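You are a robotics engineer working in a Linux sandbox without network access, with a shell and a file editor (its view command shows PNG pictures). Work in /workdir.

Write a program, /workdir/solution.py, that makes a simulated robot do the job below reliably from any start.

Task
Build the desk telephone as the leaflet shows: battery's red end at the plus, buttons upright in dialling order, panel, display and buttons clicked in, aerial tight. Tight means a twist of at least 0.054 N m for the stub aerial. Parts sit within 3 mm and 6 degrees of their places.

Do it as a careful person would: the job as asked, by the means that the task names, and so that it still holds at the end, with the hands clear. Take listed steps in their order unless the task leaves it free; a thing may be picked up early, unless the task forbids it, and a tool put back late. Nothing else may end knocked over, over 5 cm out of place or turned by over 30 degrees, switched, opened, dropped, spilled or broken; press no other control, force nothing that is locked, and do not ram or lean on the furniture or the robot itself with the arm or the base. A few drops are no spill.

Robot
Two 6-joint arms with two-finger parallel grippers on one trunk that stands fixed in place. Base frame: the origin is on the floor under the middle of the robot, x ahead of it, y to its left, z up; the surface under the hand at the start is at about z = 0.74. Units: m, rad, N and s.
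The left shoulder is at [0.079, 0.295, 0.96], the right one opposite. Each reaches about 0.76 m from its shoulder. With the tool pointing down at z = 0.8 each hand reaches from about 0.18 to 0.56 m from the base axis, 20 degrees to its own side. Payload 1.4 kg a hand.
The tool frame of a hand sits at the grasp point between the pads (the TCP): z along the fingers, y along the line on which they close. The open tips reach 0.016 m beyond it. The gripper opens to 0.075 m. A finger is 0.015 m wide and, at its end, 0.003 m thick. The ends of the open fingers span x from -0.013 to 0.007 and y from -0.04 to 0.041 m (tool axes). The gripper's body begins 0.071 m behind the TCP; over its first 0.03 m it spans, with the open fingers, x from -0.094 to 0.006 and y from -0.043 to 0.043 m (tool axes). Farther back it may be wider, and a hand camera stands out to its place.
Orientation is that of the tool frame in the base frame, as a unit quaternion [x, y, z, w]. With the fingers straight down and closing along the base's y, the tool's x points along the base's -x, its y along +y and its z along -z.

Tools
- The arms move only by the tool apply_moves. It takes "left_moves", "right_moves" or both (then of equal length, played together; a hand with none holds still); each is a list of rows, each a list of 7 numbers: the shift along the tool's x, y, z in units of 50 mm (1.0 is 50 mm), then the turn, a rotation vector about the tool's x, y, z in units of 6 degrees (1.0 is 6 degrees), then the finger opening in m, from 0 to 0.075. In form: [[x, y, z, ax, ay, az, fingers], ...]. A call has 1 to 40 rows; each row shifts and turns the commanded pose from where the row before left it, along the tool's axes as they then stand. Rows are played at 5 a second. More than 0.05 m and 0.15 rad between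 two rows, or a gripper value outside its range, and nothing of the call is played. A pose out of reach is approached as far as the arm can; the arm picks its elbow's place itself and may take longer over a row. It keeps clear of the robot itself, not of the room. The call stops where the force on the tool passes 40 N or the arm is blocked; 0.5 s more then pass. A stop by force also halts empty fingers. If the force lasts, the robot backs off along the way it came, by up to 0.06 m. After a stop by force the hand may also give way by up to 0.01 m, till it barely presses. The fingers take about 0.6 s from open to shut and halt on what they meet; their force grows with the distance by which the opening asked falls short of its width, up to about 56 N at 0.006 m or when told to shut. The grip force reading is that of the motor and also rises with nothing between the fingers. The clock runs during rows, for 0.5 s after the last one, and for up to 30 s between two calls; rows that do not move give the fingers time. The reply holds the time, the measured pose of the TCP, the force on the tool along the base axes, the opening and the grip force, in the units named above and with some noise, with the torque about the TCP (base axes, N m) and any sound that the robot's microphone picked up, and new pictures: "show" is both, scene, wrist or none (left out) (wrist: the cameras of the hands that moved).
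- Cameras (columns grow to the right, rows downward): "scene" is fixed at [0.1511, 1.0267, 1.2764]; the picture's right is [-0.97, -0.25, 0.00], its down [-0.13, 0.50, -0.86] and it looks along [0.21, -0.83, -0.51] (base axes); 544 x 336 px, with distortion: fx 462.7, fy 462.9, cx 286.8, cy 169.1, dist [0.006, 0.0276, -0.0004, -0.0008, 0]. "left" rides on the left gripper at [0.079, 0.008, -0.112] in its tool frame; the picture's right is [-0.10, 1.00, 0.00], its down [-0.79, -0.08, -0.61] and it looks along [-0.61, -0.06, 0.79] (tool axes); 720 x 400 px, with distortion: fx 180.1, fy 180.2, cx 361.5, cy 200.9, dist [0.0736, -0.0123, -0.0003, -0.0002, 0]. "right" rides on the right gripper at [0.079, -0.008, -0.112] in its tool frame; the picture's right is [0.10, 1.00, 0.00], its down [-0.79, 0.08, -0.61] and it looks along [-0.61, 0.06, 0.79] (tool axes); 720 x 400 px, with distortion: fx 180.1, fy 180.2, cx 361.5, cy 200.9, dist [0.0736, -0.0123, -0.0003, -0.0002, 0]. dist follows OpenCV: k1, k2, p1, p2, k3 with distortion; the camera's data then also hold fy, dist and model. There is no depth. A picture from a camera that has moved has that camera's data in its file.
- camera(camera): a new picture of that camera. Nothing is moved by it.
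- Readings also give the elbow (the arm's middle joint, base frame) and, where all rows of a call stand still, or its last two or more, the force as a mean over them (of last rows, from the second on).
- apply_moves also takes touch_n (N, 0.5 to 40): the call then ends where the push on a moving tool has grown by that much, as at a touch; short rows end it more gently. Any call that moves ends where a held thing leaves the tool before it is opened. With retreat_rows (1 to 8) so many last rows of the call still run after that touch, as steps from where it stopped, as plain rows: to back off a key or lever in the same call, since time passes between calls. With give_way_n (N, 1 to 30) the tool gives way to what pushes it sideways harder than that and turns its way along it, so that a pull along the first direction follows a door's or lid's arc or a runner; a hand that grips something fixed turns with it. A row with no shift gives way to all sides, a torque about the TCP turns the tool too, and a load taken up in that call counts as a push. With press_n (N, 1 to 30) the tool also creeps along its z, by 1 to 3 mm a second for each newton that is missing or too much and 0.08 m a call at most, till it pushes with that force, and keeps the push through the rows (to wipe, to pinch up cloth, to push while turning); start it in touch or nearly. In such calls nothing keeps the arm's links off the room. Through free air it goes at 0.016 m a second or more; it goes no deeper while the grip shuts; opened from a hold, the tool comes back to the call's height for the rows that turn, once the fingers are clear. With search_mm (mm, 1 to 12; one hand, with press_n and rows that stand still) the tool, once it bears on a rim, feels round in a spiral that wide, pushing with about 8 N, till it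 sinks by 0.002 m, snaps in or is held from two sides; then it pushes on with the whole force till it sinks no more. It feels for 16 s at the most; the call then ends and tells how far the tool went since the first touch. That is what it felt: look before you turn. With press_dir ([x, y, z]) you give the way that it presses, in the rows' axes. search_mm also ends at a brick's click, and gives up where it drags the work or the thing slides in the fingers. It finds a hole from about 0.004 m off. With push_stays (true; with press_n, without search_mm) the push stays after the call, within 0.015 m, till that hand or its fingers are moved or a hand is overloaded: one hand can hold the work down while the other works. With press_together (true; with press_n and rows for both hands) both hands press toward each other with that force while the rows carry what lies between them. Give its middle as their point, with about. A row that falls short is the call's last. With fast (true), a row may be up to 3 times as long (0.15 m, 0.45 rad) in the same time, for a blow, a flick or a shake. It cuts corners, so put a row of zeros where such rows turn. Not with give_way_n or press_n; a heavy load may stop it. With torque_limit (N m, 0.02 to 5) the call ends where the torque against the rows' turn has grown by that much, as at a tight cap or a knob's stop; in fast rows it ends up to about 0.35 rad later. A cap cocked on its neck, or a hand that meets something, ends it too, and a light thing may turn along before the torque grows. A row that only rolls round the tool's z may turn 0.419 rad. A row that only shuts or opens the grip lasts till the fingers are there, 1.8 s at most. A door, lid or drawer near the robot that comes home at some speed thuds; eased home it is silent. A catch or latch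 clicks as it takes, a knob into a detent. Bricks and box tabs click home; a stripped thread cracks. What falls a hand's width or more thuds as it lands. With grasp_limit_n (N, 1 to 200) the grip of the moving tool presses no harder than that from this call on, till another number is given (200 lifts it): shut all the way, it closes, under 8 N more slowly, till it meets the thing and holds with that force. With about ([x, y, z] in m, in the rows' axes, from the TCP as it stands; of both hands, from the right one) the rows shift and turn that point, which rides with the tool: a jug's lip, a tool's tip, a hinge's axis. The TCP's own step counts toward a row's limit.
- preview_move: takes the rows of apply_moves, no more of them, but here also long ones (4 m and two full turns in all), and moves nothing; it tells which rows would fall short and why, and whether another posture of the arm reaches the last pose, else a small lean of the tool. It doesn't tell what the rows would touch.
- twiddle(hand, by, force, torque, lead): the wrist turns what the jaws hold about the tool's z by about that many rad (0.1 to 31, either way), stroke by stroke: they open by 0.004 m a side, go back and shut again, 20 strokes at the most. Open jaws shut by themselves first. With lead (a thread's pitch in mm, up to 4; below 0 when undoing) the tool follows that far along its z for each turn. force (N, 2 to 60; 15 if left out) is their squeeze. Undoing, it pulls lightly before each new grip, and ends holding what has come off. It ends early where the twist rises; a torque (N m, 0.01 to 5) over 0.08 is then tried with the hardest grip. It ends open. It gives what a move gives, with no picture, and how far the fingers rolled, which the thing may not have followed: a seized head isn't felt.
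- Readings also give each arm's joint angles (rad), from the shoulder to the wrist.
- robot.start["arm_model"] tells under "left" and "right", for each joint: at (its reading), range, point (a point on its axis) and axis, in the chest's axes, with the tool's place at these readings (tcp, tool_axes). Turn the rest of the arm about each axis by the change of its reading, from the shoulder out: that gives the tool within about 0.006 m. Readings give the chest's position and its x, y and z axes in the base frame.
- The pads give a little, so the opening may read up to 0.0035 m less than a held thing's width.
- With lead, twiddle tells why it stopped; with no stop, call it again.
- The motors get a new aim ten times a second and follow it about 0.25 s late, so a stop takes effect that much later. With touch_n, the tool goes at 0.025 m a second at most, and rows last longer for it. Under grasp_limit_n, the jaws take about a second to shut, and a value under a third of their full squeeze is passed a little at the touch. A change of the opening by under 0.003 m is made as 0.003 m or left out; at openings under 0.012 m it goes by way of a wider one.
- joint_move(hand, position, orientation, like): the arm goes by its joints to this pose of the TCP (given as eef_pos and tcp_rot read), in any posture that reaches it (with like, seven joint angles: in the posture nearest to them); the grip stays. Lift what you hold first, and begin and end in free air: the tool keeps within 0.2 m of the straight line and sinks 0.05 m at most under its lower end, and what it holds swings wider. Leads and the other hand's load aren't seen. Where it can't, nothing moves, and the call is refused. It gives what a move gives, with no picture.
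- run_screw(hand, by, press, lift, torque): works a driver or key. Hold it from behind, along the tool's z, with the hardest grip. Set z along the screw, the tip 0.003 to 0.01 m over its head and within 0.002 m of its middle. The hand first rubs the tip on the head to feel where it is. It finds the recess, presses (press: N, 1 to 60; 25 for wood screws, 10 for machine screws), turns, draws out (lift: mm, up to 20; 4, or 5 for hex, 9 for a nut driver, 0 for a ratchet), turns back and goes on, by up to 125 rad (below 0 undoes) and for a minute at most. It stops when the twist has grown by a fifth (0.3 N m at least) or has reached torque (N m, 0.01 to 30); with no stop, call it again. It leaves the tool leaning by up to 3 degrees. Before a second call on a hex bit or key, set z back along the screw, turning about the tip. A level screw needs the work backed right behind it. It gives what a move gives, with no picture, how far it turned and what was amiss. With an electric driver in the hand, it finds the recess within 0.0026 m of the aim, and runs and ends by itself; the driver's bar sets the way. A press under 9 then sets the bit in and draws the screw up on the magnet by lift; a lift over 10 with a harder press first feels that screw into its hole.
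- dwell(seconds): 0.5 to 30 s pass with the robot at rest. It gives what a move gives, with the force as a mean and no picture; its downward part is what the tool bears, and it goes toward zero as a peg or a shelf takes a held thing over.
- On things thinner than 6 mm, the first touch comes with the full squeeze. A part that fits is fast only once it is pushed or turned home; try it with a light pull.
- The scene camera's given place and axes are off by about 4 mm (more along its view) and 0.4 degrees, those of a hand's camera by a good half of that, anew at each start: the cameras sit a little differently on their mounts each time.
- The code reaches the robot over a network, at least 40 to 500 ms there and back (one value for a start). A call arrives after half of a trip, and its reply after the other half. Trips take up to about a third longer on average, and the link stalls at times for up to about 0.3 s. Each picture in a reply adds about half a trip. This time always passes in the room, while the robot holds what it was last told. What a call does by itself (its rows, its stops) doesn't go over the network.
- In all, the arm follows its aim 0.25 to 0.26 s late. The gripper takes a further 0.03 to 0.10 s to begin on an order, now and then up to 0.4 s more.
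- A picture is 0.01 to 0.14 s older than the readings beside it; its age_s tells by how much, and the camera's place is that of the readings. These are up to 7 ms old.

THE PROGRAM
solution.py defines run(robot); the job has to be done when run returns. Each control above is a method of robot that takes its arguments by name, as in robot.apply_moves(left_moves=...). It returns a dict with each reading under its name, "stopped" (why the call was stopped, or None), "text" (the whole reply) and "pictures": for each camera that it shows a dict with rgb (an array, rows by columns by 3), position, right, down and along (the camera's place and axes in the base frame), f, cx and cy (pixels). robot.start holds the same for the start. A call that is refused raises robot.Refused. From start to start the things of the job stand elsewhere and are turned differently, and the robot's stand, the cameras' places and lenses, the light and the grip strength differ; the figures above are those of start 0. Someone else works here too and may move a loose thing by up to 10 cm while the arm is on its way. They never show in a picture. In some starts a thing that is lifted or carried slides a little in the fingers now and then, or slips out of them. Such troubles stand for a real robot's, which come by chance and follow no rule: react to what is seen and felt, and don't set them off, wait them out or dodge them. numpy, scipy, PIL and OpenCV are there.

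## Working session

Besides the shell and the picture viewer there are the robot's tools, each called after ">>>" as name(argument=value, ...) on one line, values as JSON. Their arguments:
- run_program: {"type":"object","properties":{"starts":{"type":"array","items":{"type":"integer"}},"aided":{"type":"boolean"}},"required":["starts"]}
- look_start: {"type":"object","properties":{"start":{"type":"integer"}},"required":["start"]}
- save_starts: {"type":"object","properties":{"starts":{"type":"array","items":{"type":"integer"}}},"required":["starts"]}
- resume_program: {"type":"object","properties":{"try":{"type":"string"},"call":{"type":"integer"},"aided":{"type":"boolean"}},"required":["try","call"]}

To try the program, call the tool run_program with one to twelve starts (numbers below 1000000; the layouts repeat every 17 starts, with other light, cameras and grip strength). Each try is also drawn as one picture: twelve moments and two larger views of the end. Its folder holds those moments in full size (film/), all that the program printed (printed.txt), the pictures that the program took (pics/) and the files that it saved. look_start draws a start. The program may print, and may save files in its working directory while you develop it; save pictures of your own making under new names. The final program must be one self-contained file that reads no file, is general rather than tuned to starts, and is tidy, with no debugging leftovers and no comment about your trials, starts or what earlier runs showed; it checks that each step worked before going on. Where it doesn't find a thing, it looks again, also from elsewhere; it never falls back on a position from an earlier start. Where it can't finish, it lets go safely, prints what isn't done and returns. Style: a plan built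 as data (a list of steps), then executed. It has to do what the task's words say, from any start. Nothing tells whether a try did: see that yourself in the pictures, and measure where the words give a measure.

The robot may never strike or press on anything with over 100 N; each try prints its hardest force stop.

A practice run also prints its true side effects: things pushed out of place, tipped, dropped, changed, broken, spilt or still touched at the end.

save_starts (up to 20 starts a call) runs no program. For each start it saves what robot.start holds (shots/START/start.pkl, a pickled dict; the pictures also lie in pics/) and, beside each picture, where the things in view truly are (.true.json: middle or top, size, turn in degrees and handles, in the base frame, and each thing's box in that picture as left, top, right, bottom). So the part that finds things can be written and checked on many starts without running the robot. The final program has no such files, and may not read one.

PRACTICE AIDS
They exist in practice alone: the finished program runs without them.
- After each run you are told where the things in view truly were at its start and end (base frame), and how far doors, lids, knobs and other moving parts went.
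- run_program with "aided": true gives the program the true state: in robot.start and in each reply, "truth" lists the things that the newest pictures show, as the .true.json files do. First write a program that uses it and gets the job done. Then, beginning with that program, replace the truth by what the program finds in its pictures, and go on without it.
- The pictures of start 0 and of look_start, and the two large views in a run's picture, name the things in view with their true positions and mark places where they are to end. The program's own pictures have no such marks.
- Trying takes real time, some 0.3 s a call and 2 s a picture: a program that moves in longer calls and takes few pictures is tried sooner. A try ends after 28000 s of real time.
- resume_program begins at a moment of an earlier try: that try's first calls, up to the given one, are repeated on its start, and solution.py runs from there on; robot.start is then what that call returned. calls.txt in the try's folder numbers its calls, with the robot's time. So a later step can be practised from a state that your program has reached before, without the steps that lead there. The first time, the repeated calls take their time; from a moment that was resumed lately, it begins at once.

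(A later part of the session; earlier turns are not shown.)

```bash
cd /workdir; wc -l src/*.py; cat src/j_world.py
```

```text
    84 src/a_geo.py
   129 src/b_shape.py
    75 src/c_chain.py
   257 src/d_view.py
    53 src/e_hand.py
   100 src/f_calib.py
   238 src/g_parts.py
   218 src/h_arm.py
    53 src/i_room.py
   244 src/j_world.py
   140 src/k_find.py
   140 src/ka_read.py
   150 src/l_route.py
   194 src/m_look.py
   324 src/n_skills.py
    88 src/o_plan.py
  2487 total


# ---------------------------------------------------------------- what is where

BORNE_OUT = 0.38  # the share of a thing's edges that a picture shows at the least where the thing truly is


def blueness(view):
    return view.blue * 300


def laid_flat(shape, T):
    """T set down on the mat, on the side that is nearest to being the lowest."""
    axis = np.argmax(abs(T[2, :3]))
    upward = T[:3, axis] * np.sign(T[2, axis])
    if shape is AERIAL.shape and axis < 2:
        upward = unit(UP - T[2, 2] * T[:3, 2]) - np.tan(2.5 * DEG) * T[:3, 2]
    turn = rotation(unit(np.cross(upward, UP)) * angle_between(upward, UP) * DEG) @ T[:3, :3]
    middle = apply(T, shape.middle)
    return pose(np.r_[(middle - turn @ shape.middle)[:2], MAT_TOP - (shape.hull @ turn[2]).min()], turn)


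class World:
    """The mat, the parts and the arms, all in a frame that is tied to the mat."""

    def __init__(self, robot):
        self.robot, self.sounds = robot, Sounds()
        self.arms = {side: Arm(robot, side, self.sounds) for side in ("left", "right")}
        self.parts = all_parts()
        self.phone = self.parts["base"]
        self.mat = Body(MAT, shift(0.48, 0.03, MAT_TOP))
        self.fixtures = []
        self.daring = 0  # by how many steps the margins for grips are cut

    def find_mat(self, arm, picture, read):
        """Finds the mat in a hand's picture from high above."""
        view = View(picture)
        view.blocked = gripper_mask(view, read, arm.width)
        self.mat.T = shift(*-overlap(view, self.mat, spread([120, 120, 1], 0.1))[:2]) @ self.mat.T
        for _ in range(2):
            self.mat.T = shift(*(view.T - self.locate(arm, picture, read, False).T)[:2, 3]) @ self.mat.T

    def find_fingers(self, arm, views):
        """Learns how the hand's camera sits on the gripper, from pictures of the open fingers."""
        views = [view.from_hand(arm.mount) for view in views]
        trials = [Body(gripper(round(OPEN / MM)), shift(*guess * MM), spread(3, 0.25)) for guess in grid(*[(-4, 0, 4)] * 3)]
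        fingers = max(trials, key=lambda trial: adjust(views, [trial], (4, 3, 2, 1.5, 1), believed={trial: np.eye(4)})[0][0])
        arm.mount = inverse(fingers.T) @ arm.mount
        arm.calibration.move_tool(fingers.T)

    def lying(self, but=()):
        """The parts that are known to lie on the table."""
        held = [arm.held for arm in self.arms.values()]
        return [part for part in self.parts.values()
                if part.T is not None and not part.fitted and part not in held and part not in but]

    def other(self, arm):
        return self.arms["left" if arm.side == "right" else "right"]

    def join(self, part):
        """Lets a part that is home count as one with the phone."""
        part.T, part.fitted = self.phone.T @ part.seat, True
        self.phone.shape = self.phone.shape.joined(part.shape, part.seat)
        self.sounds.clear()
        if part.kind is PANEL:
            self.phone.kind = CASED

    def missing(self):
        return [part for part in self.parts.values() if part.T is None]

    def relief(self, arm, but=()):
        """What stands in an arm's way while the other one is at rest, and wherever a lost part may be."""
        columns = [apply(RESTS[self.other(arm).side], hand_points(75)[1] * 1.3) + UP] if arm else []
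        for part in self.missing():
            if part.last_seen is not None:
                outline = circle(*part.last_seen[:2], 0.11 + part.shape.radius)
                columns.append(np.c_[outline, np.full(len(outline), MAT_TOP + max(0.02, part.shape.high[2]))])
        return Relief(self.mat, self.lying(but) + self.fixtures, columns)

    def locate(self, arm, picture, read, learn=True):
        """Works out from the mat and the parts where a hand's picture was taken, and lets the arm learn from that."""
        view = View(picture)
        view.source = arm, picture, read
        tool, doubt = arm.calibration.truth(read)
        expected = view.T = tool @ arm.mount
        A = lever(tool, view.T)
        view.blocked = gripper_mask(view, tool, arm.width)
        view.blockers = self.lying() + ([Body(arm.held.shape, tool @ arm.hold)] if arm.held else [])
        view.doubt = 4 * A @ doubt @ A.T + spread(2, 0.3)
        if np.trace(doubt[3:, 3:]) > (0.5 * DEG) ** 2:
            view.T = nudge(view.T, overlap(view, self.mat, view.doubt / 2))
        adjust([view], [self.mat], (4, 3, 2), blueness, {view: expected})
        adjust([view], [self.mat], (2, 1.5, 1, 1), believed={view: expected})
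        view.mat_tone = self.mat_tone(view)
        phone = self.sight_parts(view, expected)
        fitted = view.T
        if learn:
            information = np.linalg.inv(view.sure) - np.linalg.inv(view.doubt)
            unbiased = nudge(view.T, np.linalg.solve(information + np.linalg.inv(spread(100, 20)),
                                                     np.linalg.solve(view.doubt, gap(view.T, expected))))
            arm.calibration.learn(read, unbiased @ inverse(arm.mount), A.T @ information @ A)
            view.T = arm.calibration.truth(read)[0] @ arm.mount
        if phone:
            self.phone.T, self.phone.leeway = view.T @ inverse(fitted) @ phone.T, phone.sure
        view.doubt = None
        return view

    def locate_anew(self, sources):
        """Locates earlier pictures once more, from the beginning and with the parts that are now known."""
        for arm in self.arms.values():
            arm.calibration = Calibration(arm.chain)
        return [self.locate(*source) for source in sources]

    def mat_tone(self, view):
        """The colour that the mat has in a picture."""
        points = apply(self.mat.T, grid(np.arange(-0.16, 0.17, 0.01), np.arange(-0.42, 0.43, 0.01), [0]))
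        points = points[view.shows(points)]
        points = points[np.argsort(np.linalg.norm(points - view.T[:3, 3], axis=1))[:1200]][None]
        if not points.size:
            raise Trouble("the mat is not in sight")
        blue = view.sample(points, view.blue)[0]
        return np.median(view.sample(points, view.tones)[0, blue >= 0.6 * np.percentile(blue, 90)], axis=0)

    def sight_parts(self, view, expected):
        """Fits a picture to the mat and the parts nearby at once, and notes in `view.support` how well it bears out
        those that it shows. Returns the phone as seen, or None if that doesn't show."""
        marks = {part: Body(part.shape, part.T, part.leeway) for part in self.lying()
                 if np.linalg.norm(part.middle - view.T[:3, 3]) < 0.27 + part.shape.radius
                 and (part is not self.phone or angle_between(view.T[:3, 3] - part.middle, UP) < 78)}
        trial, phone = copy.copy(view), marks.get(self.phone)
        trial.blockers = [marks.get(body, body) for body in view.blockers]
        if phone:
            planar = np.diag([1.0, 1, 0, 0, 0, 1])
            phone.T = laid_flat(phone.shape, phone.T)
            phone.doubt = planar @ phone.doubt @ planar + spread(0.3, [0.15, 0.15, 0.1])
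        believed = {trial: expected, **{body: body.T for body in marks.values()}}
        shifts = grid(np.arange(-3, 4), np.arange(-8, 9), [0], [0], [0], [0]) * MM
        scores = -(shifts @ np.linalg.inv(view.sure + spread(1.5, 5)) * shifts).sum(1)
        scores += sum(agreement([trial], body, shifts, 8)[0] for body in marks.values() if body is not phone)
        trial.T = nudge(trial.T, -shifts[scores.argmax()])
        if phone:
            change, gain, amount = snap([trial], phone, 7)
            A = lever(view.T, phone.T)
            likely = change @ np.linalg.solve(phone.doubt + A @ view.sure @ A.T, change) < 12
            if amount > 60 and gain > 0.03 and (likely or gain * amount > 25):
                phone.T = nudge(phone.T, change)
                phone.doubt = phone.doubt + spread([5, 5, 0], [0, 0, 3]) * (not likely)
        supports, amounts = adjust([trial], [*marks.values(), self.mat], (2, 2, 1.5, 1, 1), believed=believed)
        view.support = {part: support for part, support, amount in zip(marks, supports, amounts)
                        if amount > (60 if part is self.phone else 16)}
        note('      seen mat %.2f' % supports[-1], (shifts[scores.argmax()][:2] / MM), 'cam', mmdeg(gap(trial.T, expected)), ' '.join('%s:%d' % (p.name.split()[-1][:4], 100 * v) for p, v in view.support.items()), phone and mmdeg(gap(phone.T, believed[phone]))[[0, 1, 5]])  #D
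        view.T, view.sure = trial.T, trial.sure
        return phone if view.support.get(self.phone, 0) > BORNE_OUT else None

    def look(self, arm, free=True):
        """Takes and locates a picture, reads the buttons in it and notes which parts it does not bear out.

        Only a hand that is `free` of anything fixed learns from it.
        """
        arm.command([], 1, show="wrist")
        if free:
            arm.mend_aim()
        view = self.locate(arm, arm.reply["pictures"][arm.side], arm.read, free)
        for part, support in view.support.items():
            part.misses = 0 if support > BORNE_OUT else part.misses + 1
            if part.kind is BUTTON and support > BORNE_OUT and part.margins[1] < 3 * CERTAIN:
                read_button(view, part)
        return view

    def on_phone(self, part):
        return (part is not self.phone and self.phone.T is not None and covered([self.phone], part.middle[None])[0]
                and apply(part.T, part.shape.hull)[:, 2].min() > MAT_TOP + 0.003)

    def resting(self, part):
        """The ways in which a part may rest about where it is believed: on the phone, on the mat, aslant on the mat's
        edge or beside it. Also returns by how much (mm) their heights are in doubt."""
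        if self.on_phone(part):
            return [part.T], 1.5
        shape, T = part.shape, shift(z=part.raised) @ laid_flat(part.shape, part.T)
        middle = apply(T, shape.middle) - self.mat.T[:3, 3]
        beyond = abs(middle[:2]) - MAT.high[:2]
        outward = np.eye(3)[beyond.argmax()] * np.sign(middle)
        reaches = (apply(T, shape.hull) - self.mat.T[:3, 3]) @ outward - MAT.high[beyond.argmax()]
        if beyond.max() < -0.008 or reaches.max() < 0.003:
            return [T], 0.4
        edge = self.mat.T[:3, 3] + middle * [1, 1, 0] - outward * beyond.max()
        slant = np.cross(UP, outward) * np.arcsin(min(0.5, MAT_THICKNESS / reaches.max()))
        aslant = pose(edge, rotation(slant)) @ shift(*-edge) @ T
        aslant = shift(*(apply(T, shape.middle) - apply(aslant, shape.middle))[:2]) @ aslant
        ways = (T, beyond.max() < 0.004), (aslant, reaches.min() < 0), (shift(z=-MAT_THICKNESS) @ T, reaches.min() > -0.004)
        return [way for way, possible in ways if possible], 2.0

    def refit(self, part, views, reach=6, as_before=False):
        """Fits a lying part to the pictures, near where it is believed and, if `as_before`, resting as it did.
        Returns how well they bear it out."""
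        ways, give = ([part.T], 0.4) if as_before else self.resting(part)
        radius, fits = part.shape.radius / MM, []
        for part.T in ways:
            part.T = nudge(part.T, snap(views, part, reach + 3 * (give > 1.5))[0])
            A = lever(pose(part.middle), part.T)
            part.doubt = A @ spread([4, 4, give], [60 * give / radius, 60 * give / radius, 200 / radius]) @ A.T
            fits.append((adjust(views, [part], (2, 2, 1.5, 1, 1))[0][0], part.T))
        (support, part.T), part.doubt = max(fits, key=lambda fit: fit[0]), None
        part.trust(1)
        return support

    def travel(self, arm, goal):
        """Takes the hand, with what it holds, over everything else to a pose in free air."""
        arm.mend_aim()
        relief, start, routes = self.relief(arm), arm.T, []
        outward = unit((start[:3, 3] + goal[:3, 3] - 2 * arm.chain.points[0]) * [1, 1, 0])
        load = apply(arm.hold, arm.held.shape.points[::4]) if arm.held else None
        lowest = min(start[2, 3], goal[2, 3])
        for inward, rise in sorted(itertools.product((0, 0.03, 0.08), (0, 0.015, 0.03, 0.05, 0.08, 0.12, 0.17)), key=sum):
            tops = [shift(*-inward * outward[:2], max(0, lowest + rise - T[2, 3])) @ T for T in (start, goal)]
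            corners = np.array([start, *map(arm.within_reach, tops), goal])
            q, room = arm.calibration.postures(corners)
            if room[1:3].min() < -0.02 or room[3] < -0.1 or inward and corners[1:3, 0, 3].min() < 0.24:
                continue
            legs = [np.linspace(a, b, 2 + int(abs(b - a).max() / 0.04)) for a, b in zip(q, q[1:])]
            tools = arm.calibration.model(legs[1], False)
            free = relief.clearance(arm, tools, legs[1], max(arm.opening, arm.width), False).min()
            if arm.held:
                free = min(free, relief.over("coarse", tools, load).min())
            routes.append((max(free, -0.2), legs))
            if free > 0.012:
                break
        if not routes:
            raise Trouble(f"the {arm.side} arm can't get there")
        aims = []
        for leg in max(routes, key=lambda route: route[0])[1]:
            if abs(leg[-1] - leg[0]).max() > 0.003:
                aims += spaced(arm.chain.forward(leg)) + [arm.chain.forward(leg[-1])]
        arm.command(aims + [arm.calibration.reading(goal)])


def spaced(poses):
    """Some of a close sequence of poses, the last among them, about a row apart."""
    lengths = np.cumsum([0] + [max(np.linalg.norm(step[:3]) / 0.04, np.linalg.norm(step[3:]) / 0.12)
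                               for step in map(gap, poses[1:], poses)])
    marks = np.linspace(0, lengths[-1], 2 + int(lengths[-1]))[1:]
    index = np.clip(np.searchsorted(lengths, marks), 1, len(poses) - 1)
    return [nudge(poses[k], gap(poses[k], poses[k - 1]) * (mark - lengths[k]) / (lengths[k] - lengths[k - 1]))
            for mark, k in zip(marks, index)]
```

```bash
cd /workdir; cat src/n_skills.py src/o_plan.py
```

```text
# ---------------------------------------------------------------- taking, setting down and fitting

TIGHT = 0.085  # the twist (N m) that the aerial is given, safely over the 0.054 asked for
THREAD = 6 * np.pi  # about how far (rad) it turns till then
RUN_UP = 4


def overlap_of(part, T, tool):
    """How far the fingers reach down past the top of a part at T."""
    return apply(T, part.shape.hull)[:, 2].max() - apply(tool, hand_points(0)[0])[:, 2].min()


def headroom(part, T, tool):
    """How far the tool has to rise for the fingers to be well above a part at T."""
    return max(HOVER, overlap_of(part, T, tool) + 0.02)


def roomy(world, arm, tool, opening):
    """An opening of the fingers, widened as far as they have room at that pose of the tool."""
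    relief = world.relief(arm)
    free = np.array([relief.over("fine", tool[None], hand_points(round(opening / MM) + more)[0])[0]
                     for more in range(0, 21, 4)])
    steps = np.argmin(np.r_[free > min(free[0] - 0.0002, 0.002), False])
    return min(OPEN, opening + 0.004 * max(steps - 2, 0))


def reach_for(world, arm, part, grip, opening):
    """Brings the open fingers round a lying part, with the tool at `grip` in the part's frame."""
    clear_way(world, arm)
    arm.opening = roomy(world, arm, part.T @ grip, opening)
    world.travel(arm, shift(z=headroom(part, part.T, part.T @ grip)) @ part.T @ grip)
    before = part.T
    support = world.refit(part, [world.look(arm)], as_before=True)
    note(' take', part.name, arm.side, 'lean %.0f' % angle_between(arm.T[:3, 2], -UP), 'sup %.2f' % support, mmdeg(gap(part.T, before)))  #D
    part.misses = 1
    if support < 0.45:
        part.T = before
        raise Trouble(f"the {part.name} is not where it was")
    goal = shift(z=0.0015 * (part.fumbles % 2)) @ part.T @ grip
    part.fumbles += 1
    above = shift(z=overlap_of(part, part.T, goal) + 0.002) @ goal
    arm.step(above)
    arm.settle(above, 2.0, 1.2)
    arm.step(goal)
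    arm.settle(goal, 1.3, 1.5)


def take(world, part, hop):
    """Grips a lying part, learns how it sits in the fingers and lifts it a little."""
    arm, width, grip = hop.arm, part.kind.widths[hop.grip], part.kind.tools[hop.grip]
    part.T = hop.start
    world.sounds.clear()
    reach_for(world, arm, part, grip, width + (0.03 if part.kind is AERIAL and part.T[2, 2] > 0.9 else 0.012))
    e = mmdeg(gap(arm.T, part.T @ grip))  #D
    arm.set_fingers(0, 4)
    if not -0.004 < arm.width - width < 0.0015:
        raise Trouble(f"the fingers missed the {part.name}")
    view = world.look(arm)
    off = gap(inverse(arm.T) @ part.T @ grip, np.eye(4)) * [1, 0, 1, 0, 1, 0]
    arm.held, arm.grip, arm.hold = part, hop.grip, nudge(np.eye(4), off) @ inverse(grip)
    level = np.r_[np.cross(arm.T[2, :3], [0, 1, 0]), 0, 0, 0] * 1.5 * MM
    H = arm.hold  #D
    upright = np.r_[arm.T[2, :3], 0, 0, 0] * np.sqrt(arm.calibration.truth(arm.read)[1][2, 2])
    arm.hold, arm.clearness = arm.fit_held(view, arm.hold,
                                           spread(0.3, 0.4) + np.outer(level, level) + np.outer(upright, upright))
    note('   grip', e, 'w %.1f' % (arm.width / MM), 'sup %.2f' % arm.clearness, mmdeg(gap(arm.hold, H)), 'sz %.2f' % (arm.calibration.truth(arm.read)[1][2, 2] ** .5 / MM))  #D
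    if arm.clearness < 0.36 and part.fumbles < 3:
        let_go(world, arm, 0.012)
        raise Trouble(f"the {part.name} sits badly in the fingers")
    part.fumbles = 0
    arm.lift(0.025)


def let_go(world, arm, spare):
    part = arm.held
    opening = max(arm.width, part.kind.widths[arm.grip]) + spare + 0.018 * (part.kind is AERIAL)
    opening = roomy(world, arm, arm.T, opening)
    arm.ease()
    arm.held = None
    arm.set_fingers(opening)
    arm.lift(headroom(part, arm.T @ arm.hold, arm.T))


def set_down(world, arm, tool):
    """Sets the held part down on the mat, with the tool about at that pose, and sees how it has come to lie."""
    part = arm.held

    def resting(T):
        lowest = min(apply(T @ arm.hold, part.shape.hull)[:, 2].min(), apply(T, hand_points(0)[0])[:, 2].min())
        return shift(z=MAT_TOP - lowest) @ T

    world.travel(arm, shift(z=0.02) @ resting(tool))
    arm.watch_held(world.look(arm))
    arm.step(shift(z=0.004) @ resting(tool))
    if arm.push < 10:
        arm.step(shift(z=-0.0005) @ resting(arm.T))
    note('   put', 'z %.1f' % ((arm.T[2, 3] - resting(arm.T)[2, 3]) / MM), arm.push, 'tilt %.0f' % angle_between((arm.T @ arm.hold)[:3, 2], UP))  #D
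    part.T, part.raised, part.misses = laid_flat(part.shape, arm.T @ arm.hold), 0.0, 1
    part.trust(4)
    let_go(world, arm, 0.012)
    if part.T[2, 2] > 0.5:
        best = part.evidence.max(1, keepdims=True)
        part.evidence, part.margins = np.maximum(part.evidence, best - CERTAIN / 2), (0, 0)
    view, before = world.look(arm), part.T
    support = world.refit(part, [view])
    part.misses = int(support < 0.5)
    note('   lies %.2f' % support, mmdeg(gap(part.T, before)))  #D


def turn_in_place(world, part):
    """Pinches a long part askew where no hand can take it squarely, and turns it to point at that hand's shoulder."""
    arms, kind, middle = list(world.arms.values()), part.kind, part.middle

    def about(degrees):
        return shift(*middle) @ spin("z", degrees) @ shift(*-middle)

    skews = np.repeat([-45, -35, -25, -15, 15, 25, 35, 45], len(kind.twins))
    poses = np.array([about(skew) for skew in skews]) @ part.T @ np.tile(kind.twins, (8, 1, 1))
    costs = np.array([effort(world, arm, world.relief(arm, but=[part]), kind, poses, 0.04) for arm in arms])
    costs += abs(skews[:, None]) / 100
    if not np.isfinite(costs.min()):
        raise Trouble(f"no hand can get at the {part.name}")
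    a, k, grip = np.unravel_index(costs.argmin(), costs.shape)
    arm, outward = arms[a], middle - arms[a].chain.points[0]
    reach_for(world, arm, part, inverse(part.T) @ poses[k] @ kind.tools[grip], kind.widths[grip] + 0.04)
    arm.set_fingers(0, 5)
    turn = wrap(np.degrees(np.arctan2(outward[1], outward[0])) - yaw_of(arm.T), 180) + 0.2 * skews[k]
    note('   turn', skews[k], turn, arm.width, kind.widths[grip])  #D
    part.lose(middle)
    part.fumbles, start = 0, arm.T
    for share in (0.3, 0.6, 0.9, 1):
        arm.step(shift(z=0.004 * (share < 1)) @ about(share * turn) @ start, rest=1)
    arm.set_fingers(arm.width + 0.02)
    arm.lift(0.05)


def insert(world, arm, place):
    """Brings the held part to its place in the phone's frame."""
    part, phone = arm.held, world.phone
    home = min(part.depth - 0.0022, 0.003)

    def above(height):
        return shift(z=height) @ phone.T @ place @ inverse(arm.hold)

    def is_in(off, slack=0.0):
        return (off[2] < min(home + slack, part.depth - 0.0015)
                and np.hypot(*off[:2]) < np.clip(part.depth - off[2] - 0.001, 0.002, 0.0045))

    def sight(pushed=False):
        if not arm.watch_held(world.look(arm), range(-8 * pushed, 13)):
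            raise Trouble(f"the {part.name} is no longer seen in the fingers")
        if phone.misses:
            raise Trouble("the base is not where it was")
        note('    sight off', mmdeg(gap(arm.T @ arm.hold, phone.T @ place)), 'push', arm.push)  #D

    world.travel(arm, above(part.depth + 0.016))
    sight()
    for attempt in range(5):
        arm.step(above(part.depth + 0.005), 0.008 * (attempt > 0))
        sight(attempt > 0)
        n = world.robot.n  #D
        arm.settle(above(part.depth + 0.003), 0.6, 0.8, arm.hold[:3, 3])
        note('    settled in', world.robot.n - n, mmdeg(gap(arm.T @ arm.hold, above(part.depth + 0.003) @ arm.hold)))  #D
        arm.step(shift(z=arm.error(above(part.depth - 0.0055), arm.hold[:3, 3])[2]) @ arm.T)
        note('    kin', mmdeg(gap(arm.T @ arm.hold, above(0) @ arm.hold)), extra(arm.reply))  #D
        arm.feel(phone.T @ place, is_in)
        if world.sounds.clicked:
            return
        view, hold = world.look(arm, False), arm.hold
        arm.watch_held(view, () if attempt % 2 else range(-8, 1))
        off = gap(view.T @ inverse(arm.mount) @ arm.hold, phone.T @ place)
        note('    sight off', mmdeg(off), 'push', arm.push)  #D
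        if world.sounds.clicked or is_in(off, 0.0005 + 0.0007 * attempt):
            return
        arm.hold = hold
        arm.lift(max(0.012, part.depth + 0.006 - off[2]))
    raise Trouble(f"the {part.name} does not go in")


def leave(world, part, arm):
    """Lets go of a part in its seat and makes sure, if need be from several sides, that it has stayed there."""
    phone = world.phone
    part.T, part.raised = phone.T @ part.seat, 0.0
    part.trust(3)
    let_go(world, arm, 0.007)
    views = [world.look(arm)]
    while True:
        part.T = phone.T @ part.seat
        support = world.refit(part, views, 4)
        off = np.sqrt(3 * np.mean(apply(part.T - phone.T @ part.seat, part.shape.points) ** 2))
        note('   done', part.name, '%.2f' % support, mmdeg(gap(part.T, phone.T @ part.seat)), '%.1f' % (off / MM), world.sounds)  #D
        if world.sounds.clicked or support > BORNE_OUT and off < 0.0027:
            return
        view = look_at(world, part.middle[None], before=views) if len(views) < 3 else None
        if not view:
            part.misses = int(support < 0.5)
            raise Trouble(f"the {part.name} has not stayed in its seat")
        views.append(view)


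def click_in(world, part):
    """Presses on a part in its seat with the shut fingertips till it clicks."""
    arms, poses = list(world.arms.values()), world.phone.T @ part.seat @ part.spot @ SPOT.twins
    reliefs = [world.relief(arm, but=[part]) for arm in arms]
    costs = np.array([effort(world, arm, relief, SPOT, poses, 0.0, True) for arm, relief in zip(arms, reliefs)])
    if not np.isfinite(costs.min()):
        raise Trouble(f"no hand can press on the {part.name}")
    a, twin, grip = np.unravel_index(costs.argmin(), costs.shape)
    arm, touch = arms[a], inverse(world.phone.T) @ poses[twin] @ SPOT.tools[grip]
    clear_way(world, arm)
    arm.opening = 0.0
    world.travel(arm, shift(z=HOVER) @ world.phone.T @ touch)
    for force in (28, 35):
        world.look(arm)
        arm.step(shift(z=0.012) @ world.phone.T @ touch)
        arm.settle(shift(z=0.007) @ world.phone.T @ touch, 1.5, 3)
        arm.step(shift(z=-0.006) @ arm.T)
        arm.press(force)
        arm.lift(HOVER)
        if world.sounds.clicked:
            return
    raise Trouble(f"the {part.name} does not click in")


def widest_stroke(world, aerial):
    """The arm that has most room to turn the aerial, and its tool's poses in the phone's frame, in clockwise order."""
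    arms, seats = list(world.arms.values()), (world.phone.T @ aerial.seat)[None]
    costs = np.array([stroke_efforts(world, arm, world.relief(arm), seats)[:, 0] for arm in arms])
    if not np.isfinite(costs.min()):
        raise Trouble("no hand can turn the aerial")
    a, span, twin = np.unravel_index(costs.argmin(), costs.shape)
    note('  strokes', arms[a].side, SPANS[span], costs.min())  #D
    first = aerial.seat @ AERIAL.twins[::-1][twin]
    return arms[a], [first @ spin("z", -degrees) @ AERIAL.tools[0] for degrees in np.arange(0, SPANS[span] + 1, 2.5)]


def stroke(world, arm, tools, lag):
    """Grips the aerial afresh and turns it slowly through the tool's poses, but no farther than till it is tight.

    The open fingers first run up through a few of the poses, so that the joints' friction is steady when the twist is
    felt. `lag`, by which the aim has to lead there, is kept up to date. Returns how far (rad) the aerial has turned,
    and whether the twist stopped it.
    """
    phone = world.phone

    def aims(poses):
        return [nudge(arm.calibration.reading(phone.T @ tool), lag) for tool in poses]

    for _ in range(4):
        turn = wrap(yaw_of(arm.T) - yaw_of(phone.T @ tools[0]))
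        arm.command(aims([tools[0] @ spin("z", -share * turn) for share in (0.75, 0.5, 0.25)] + tools[:RUN_UP + 1]))
        world.look(arm)
        error = arm.error(phone.T @ tools[RUN_UP], (0, 0, TIP))
        note('   run up', (error / MM).round(1))  #D
        if np.linalg.norm(error * [1, 1, 0.5]) < 0.002:
            break
        lag[:3] += 0.8 * error
    arm.set_fingers(0, 4)
    if abs(arm.width - AERIAL.widths[0]) > 0.004:
        raise Trouble("the fingers missed the aerial")
    start, stopped = arm.T, False
    t0 = arm.reply[arm.side + '_wrist_torque'][2]  #D
    try:
        arm.command(aims(tools[RUN_UP + 1:]), torque_limit=TIGHT)
    except Halted:
        stopped = "torque" in str(arm.reply["stopped"])
    turned = wrap(yaw_of(start) - yaw_of(arm.T)) * DEG
    note('   stroke', '%.2f' % turned, '%.1f' % (world.parts['aerial'].screwed + turned), arm.width, t0, arm.reply[arm.side + '_wrist_torque'][2], arm.reply[arm.side + '_force'], str(arm.reply['stopped'])[:18], world.sounds)  #D
    arm.set_fingers(AERIAL.widths[0] + 0.018)
    return turned, stopped


def screw_on(world):
    """Turns the aerial down on its stud, stroke by stroke, till several fresh grips in a row can turn it no farther."""
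    aerial, phone = world.parts["aerial"], world.phone
    account(world)
    arm, tools = widest_stroke(world, aerial)
    rise, middle = shift(z=headroom(aerial, aerial.seat, tools[0])), tools[len(tools) // 2]
    clear_way(world, arm)
    arm.opening = AERIAL.widths[0] + 0.03
    world.travel(arm, rise @ phone.T @ middle)
    world.look(arm)
    arm.step(rise @ phone.T @ middle)
    arm.step(phone.T @ middle)
    lag, balks = gap(arm.aim, arm.read), 0
    for _ in range(15 + 600 // (len(tools) - RUN_UP)):
        turned, stopped = stroke(world, arm, tools, lag)
        aerial.screwed += turned
        balks = balks + 1 if stopped and turned < 0.2 else 0
        if balks >= (3 if aerial.screwed > THREAD - 1 else 6):
            return arm.lift(rise[2, 3])
    raise Trouble("the aerial does not come tight")


def put_aside(world, arm):
    """Sets the held part down at the nearest free place, or else where it was taken from."""
    part = arm.held
    arm.lift(0.025)
    tool, part.T = part.T @ inverse(arm.hold), arm.T @ arm.hold
    places = free_places(world, world.relief(None), part)
    if len(places):
        costs, grips = toppling(part.kind, effort(world, arm, world.relief(arm), part.kind, places, 0.012))
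        costs = costs[:, arm.grip] + np.linalg.norm(places[:, :2, 3] - part.T[:2, 3], axis=1)
        if np.isfinite(costs.min()):
            tool = places[costs.argmin()] @ part.kind.tools[grips[costs.argmin(), arm.grip]]
    set_down(world, arm, tool)


def recover(world):
    """Frees the hands after trouble: what they still hold is set down, and what they have lost counts as astray."""
    for arm in world.arms.values():
        if arm.held and world.sounds.clicked:
            let_go(world, arm, 0.007)
        elif arm.holding:
            put_aside(world, arm)
        elif arm.held:
            part, arm.held = arm.held, None
            part.lose(apply(arm.T @ arm.hold, part.shape.middle))
        if arm.T[2, 3] < MAT_TOP + 0.1:
            arm.ease()
            arm.set_fingers(max(arm.opening, arm.width + 0.008))
            arm.lift(0.04)


# ---------------------------------------------------------------- the job

def place_base(world):
    """Sets the base where the hands get at all its seats."""
    account(world)
    base, goal = world.phone, bench_place(world)
    for _ in range(4 * (goal is not None)):
        hop = first_hop(world, base, goal, False)
        take(world, base, hop)
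        set_down(world, hop.arm, hop.end @ base.kind.tools[hop.grip if hop.release is None else hop.release])
        account(world)
        if hop.release is None:
            return


def seat_part(world, name):
    """Brings a part into its seat, by way of as many fresh grips as that takes."""
    for _ in range(8):
        account(world)
        if world.parts[name].kind is BUTTON:
            study(world, name)
        part = world.parts[name]
        try:
            hop = first_hop(world, part, world.phone.T @ part.seat)
        except Stuck:
            turn_in_place(world, part)
            continue
        note('hop', name, '%.2f' % hop.cost, hop.release, np.round(part.margins))  #D
        place = inverse(world.phone.T) @ hop.end
        take(world, part, hop)
        if hop.release is None:
            insert(world, hop.arm, place)
            if part.spot is not None:
                hop.arm.press(24)
            return leave(world, part, hop.arm)
        set_down(world, hop.arm, hop.end @ part.kind.tools[hop.release])
    raise Trouble(f"the {name} does not come to lie as it is needed")


def fit(world, name):
    """Seats a part and, if it is of the sort that clicks in, sees that it does. Once it has, it is left alone."""
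    if not world.sounds.clicked:
        seat_part(world, name)
    part = world.parts[name]
    if part.spot is not None and not world.sounds.clicked:
        click_in(world, part)
    world.join(part)


def withdraw(world):
    recover(world)
    for arm in world.arms.values():
        world.travel(arm, RESTS[arm.side])


Step = collections.namedtuple("Step", "title action arguments", defaults=[()])
PLAN = [Step("find the parts", survey), Step("set the base in place", place_base),
        *(Step(f"fit the {name}", fit, (name,)) for name in ("speaker", "battery", "board", "panel", "display")),
        *(Step(f"fit button {key}", fit, ("button " + key,)) for key in ["call", *"123456789*0#"]),
        Step("stand the aerial on its stud", fit, ("aerial",)), Step("screw the aerial tight", screw_on),
        Step("lay the handset in its cradle", fit, ("handset",)), Step("take the hands clear", withdraw)]


def carry_out(world, step):
    """Tries a step a few times, freeing the hands in between. Returns whether it is done."""
    for attempt in range(9):
        world.daring = attempt // 3
        try:
            if attempt:
                recover(world)
            step.action(world, *step.arguments)
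            return True
        except (Trouble, world.robot.Refused) as trouble:
            print(f"Trouble on the way to {step.title}: {trouble}.")
            note('TROUBLE', step.title, trouble)  #D
    return False


def run(robot):
    world = World(robot)
    for done, step in enumerate(PLAN):
        if not carry_out(world, step):
            carry_out(world, PLAN[-1])
            print("Not done:", "; ".join(step.title for step in PLAN[done:]))
            return
    print("The telephone is built.")
```

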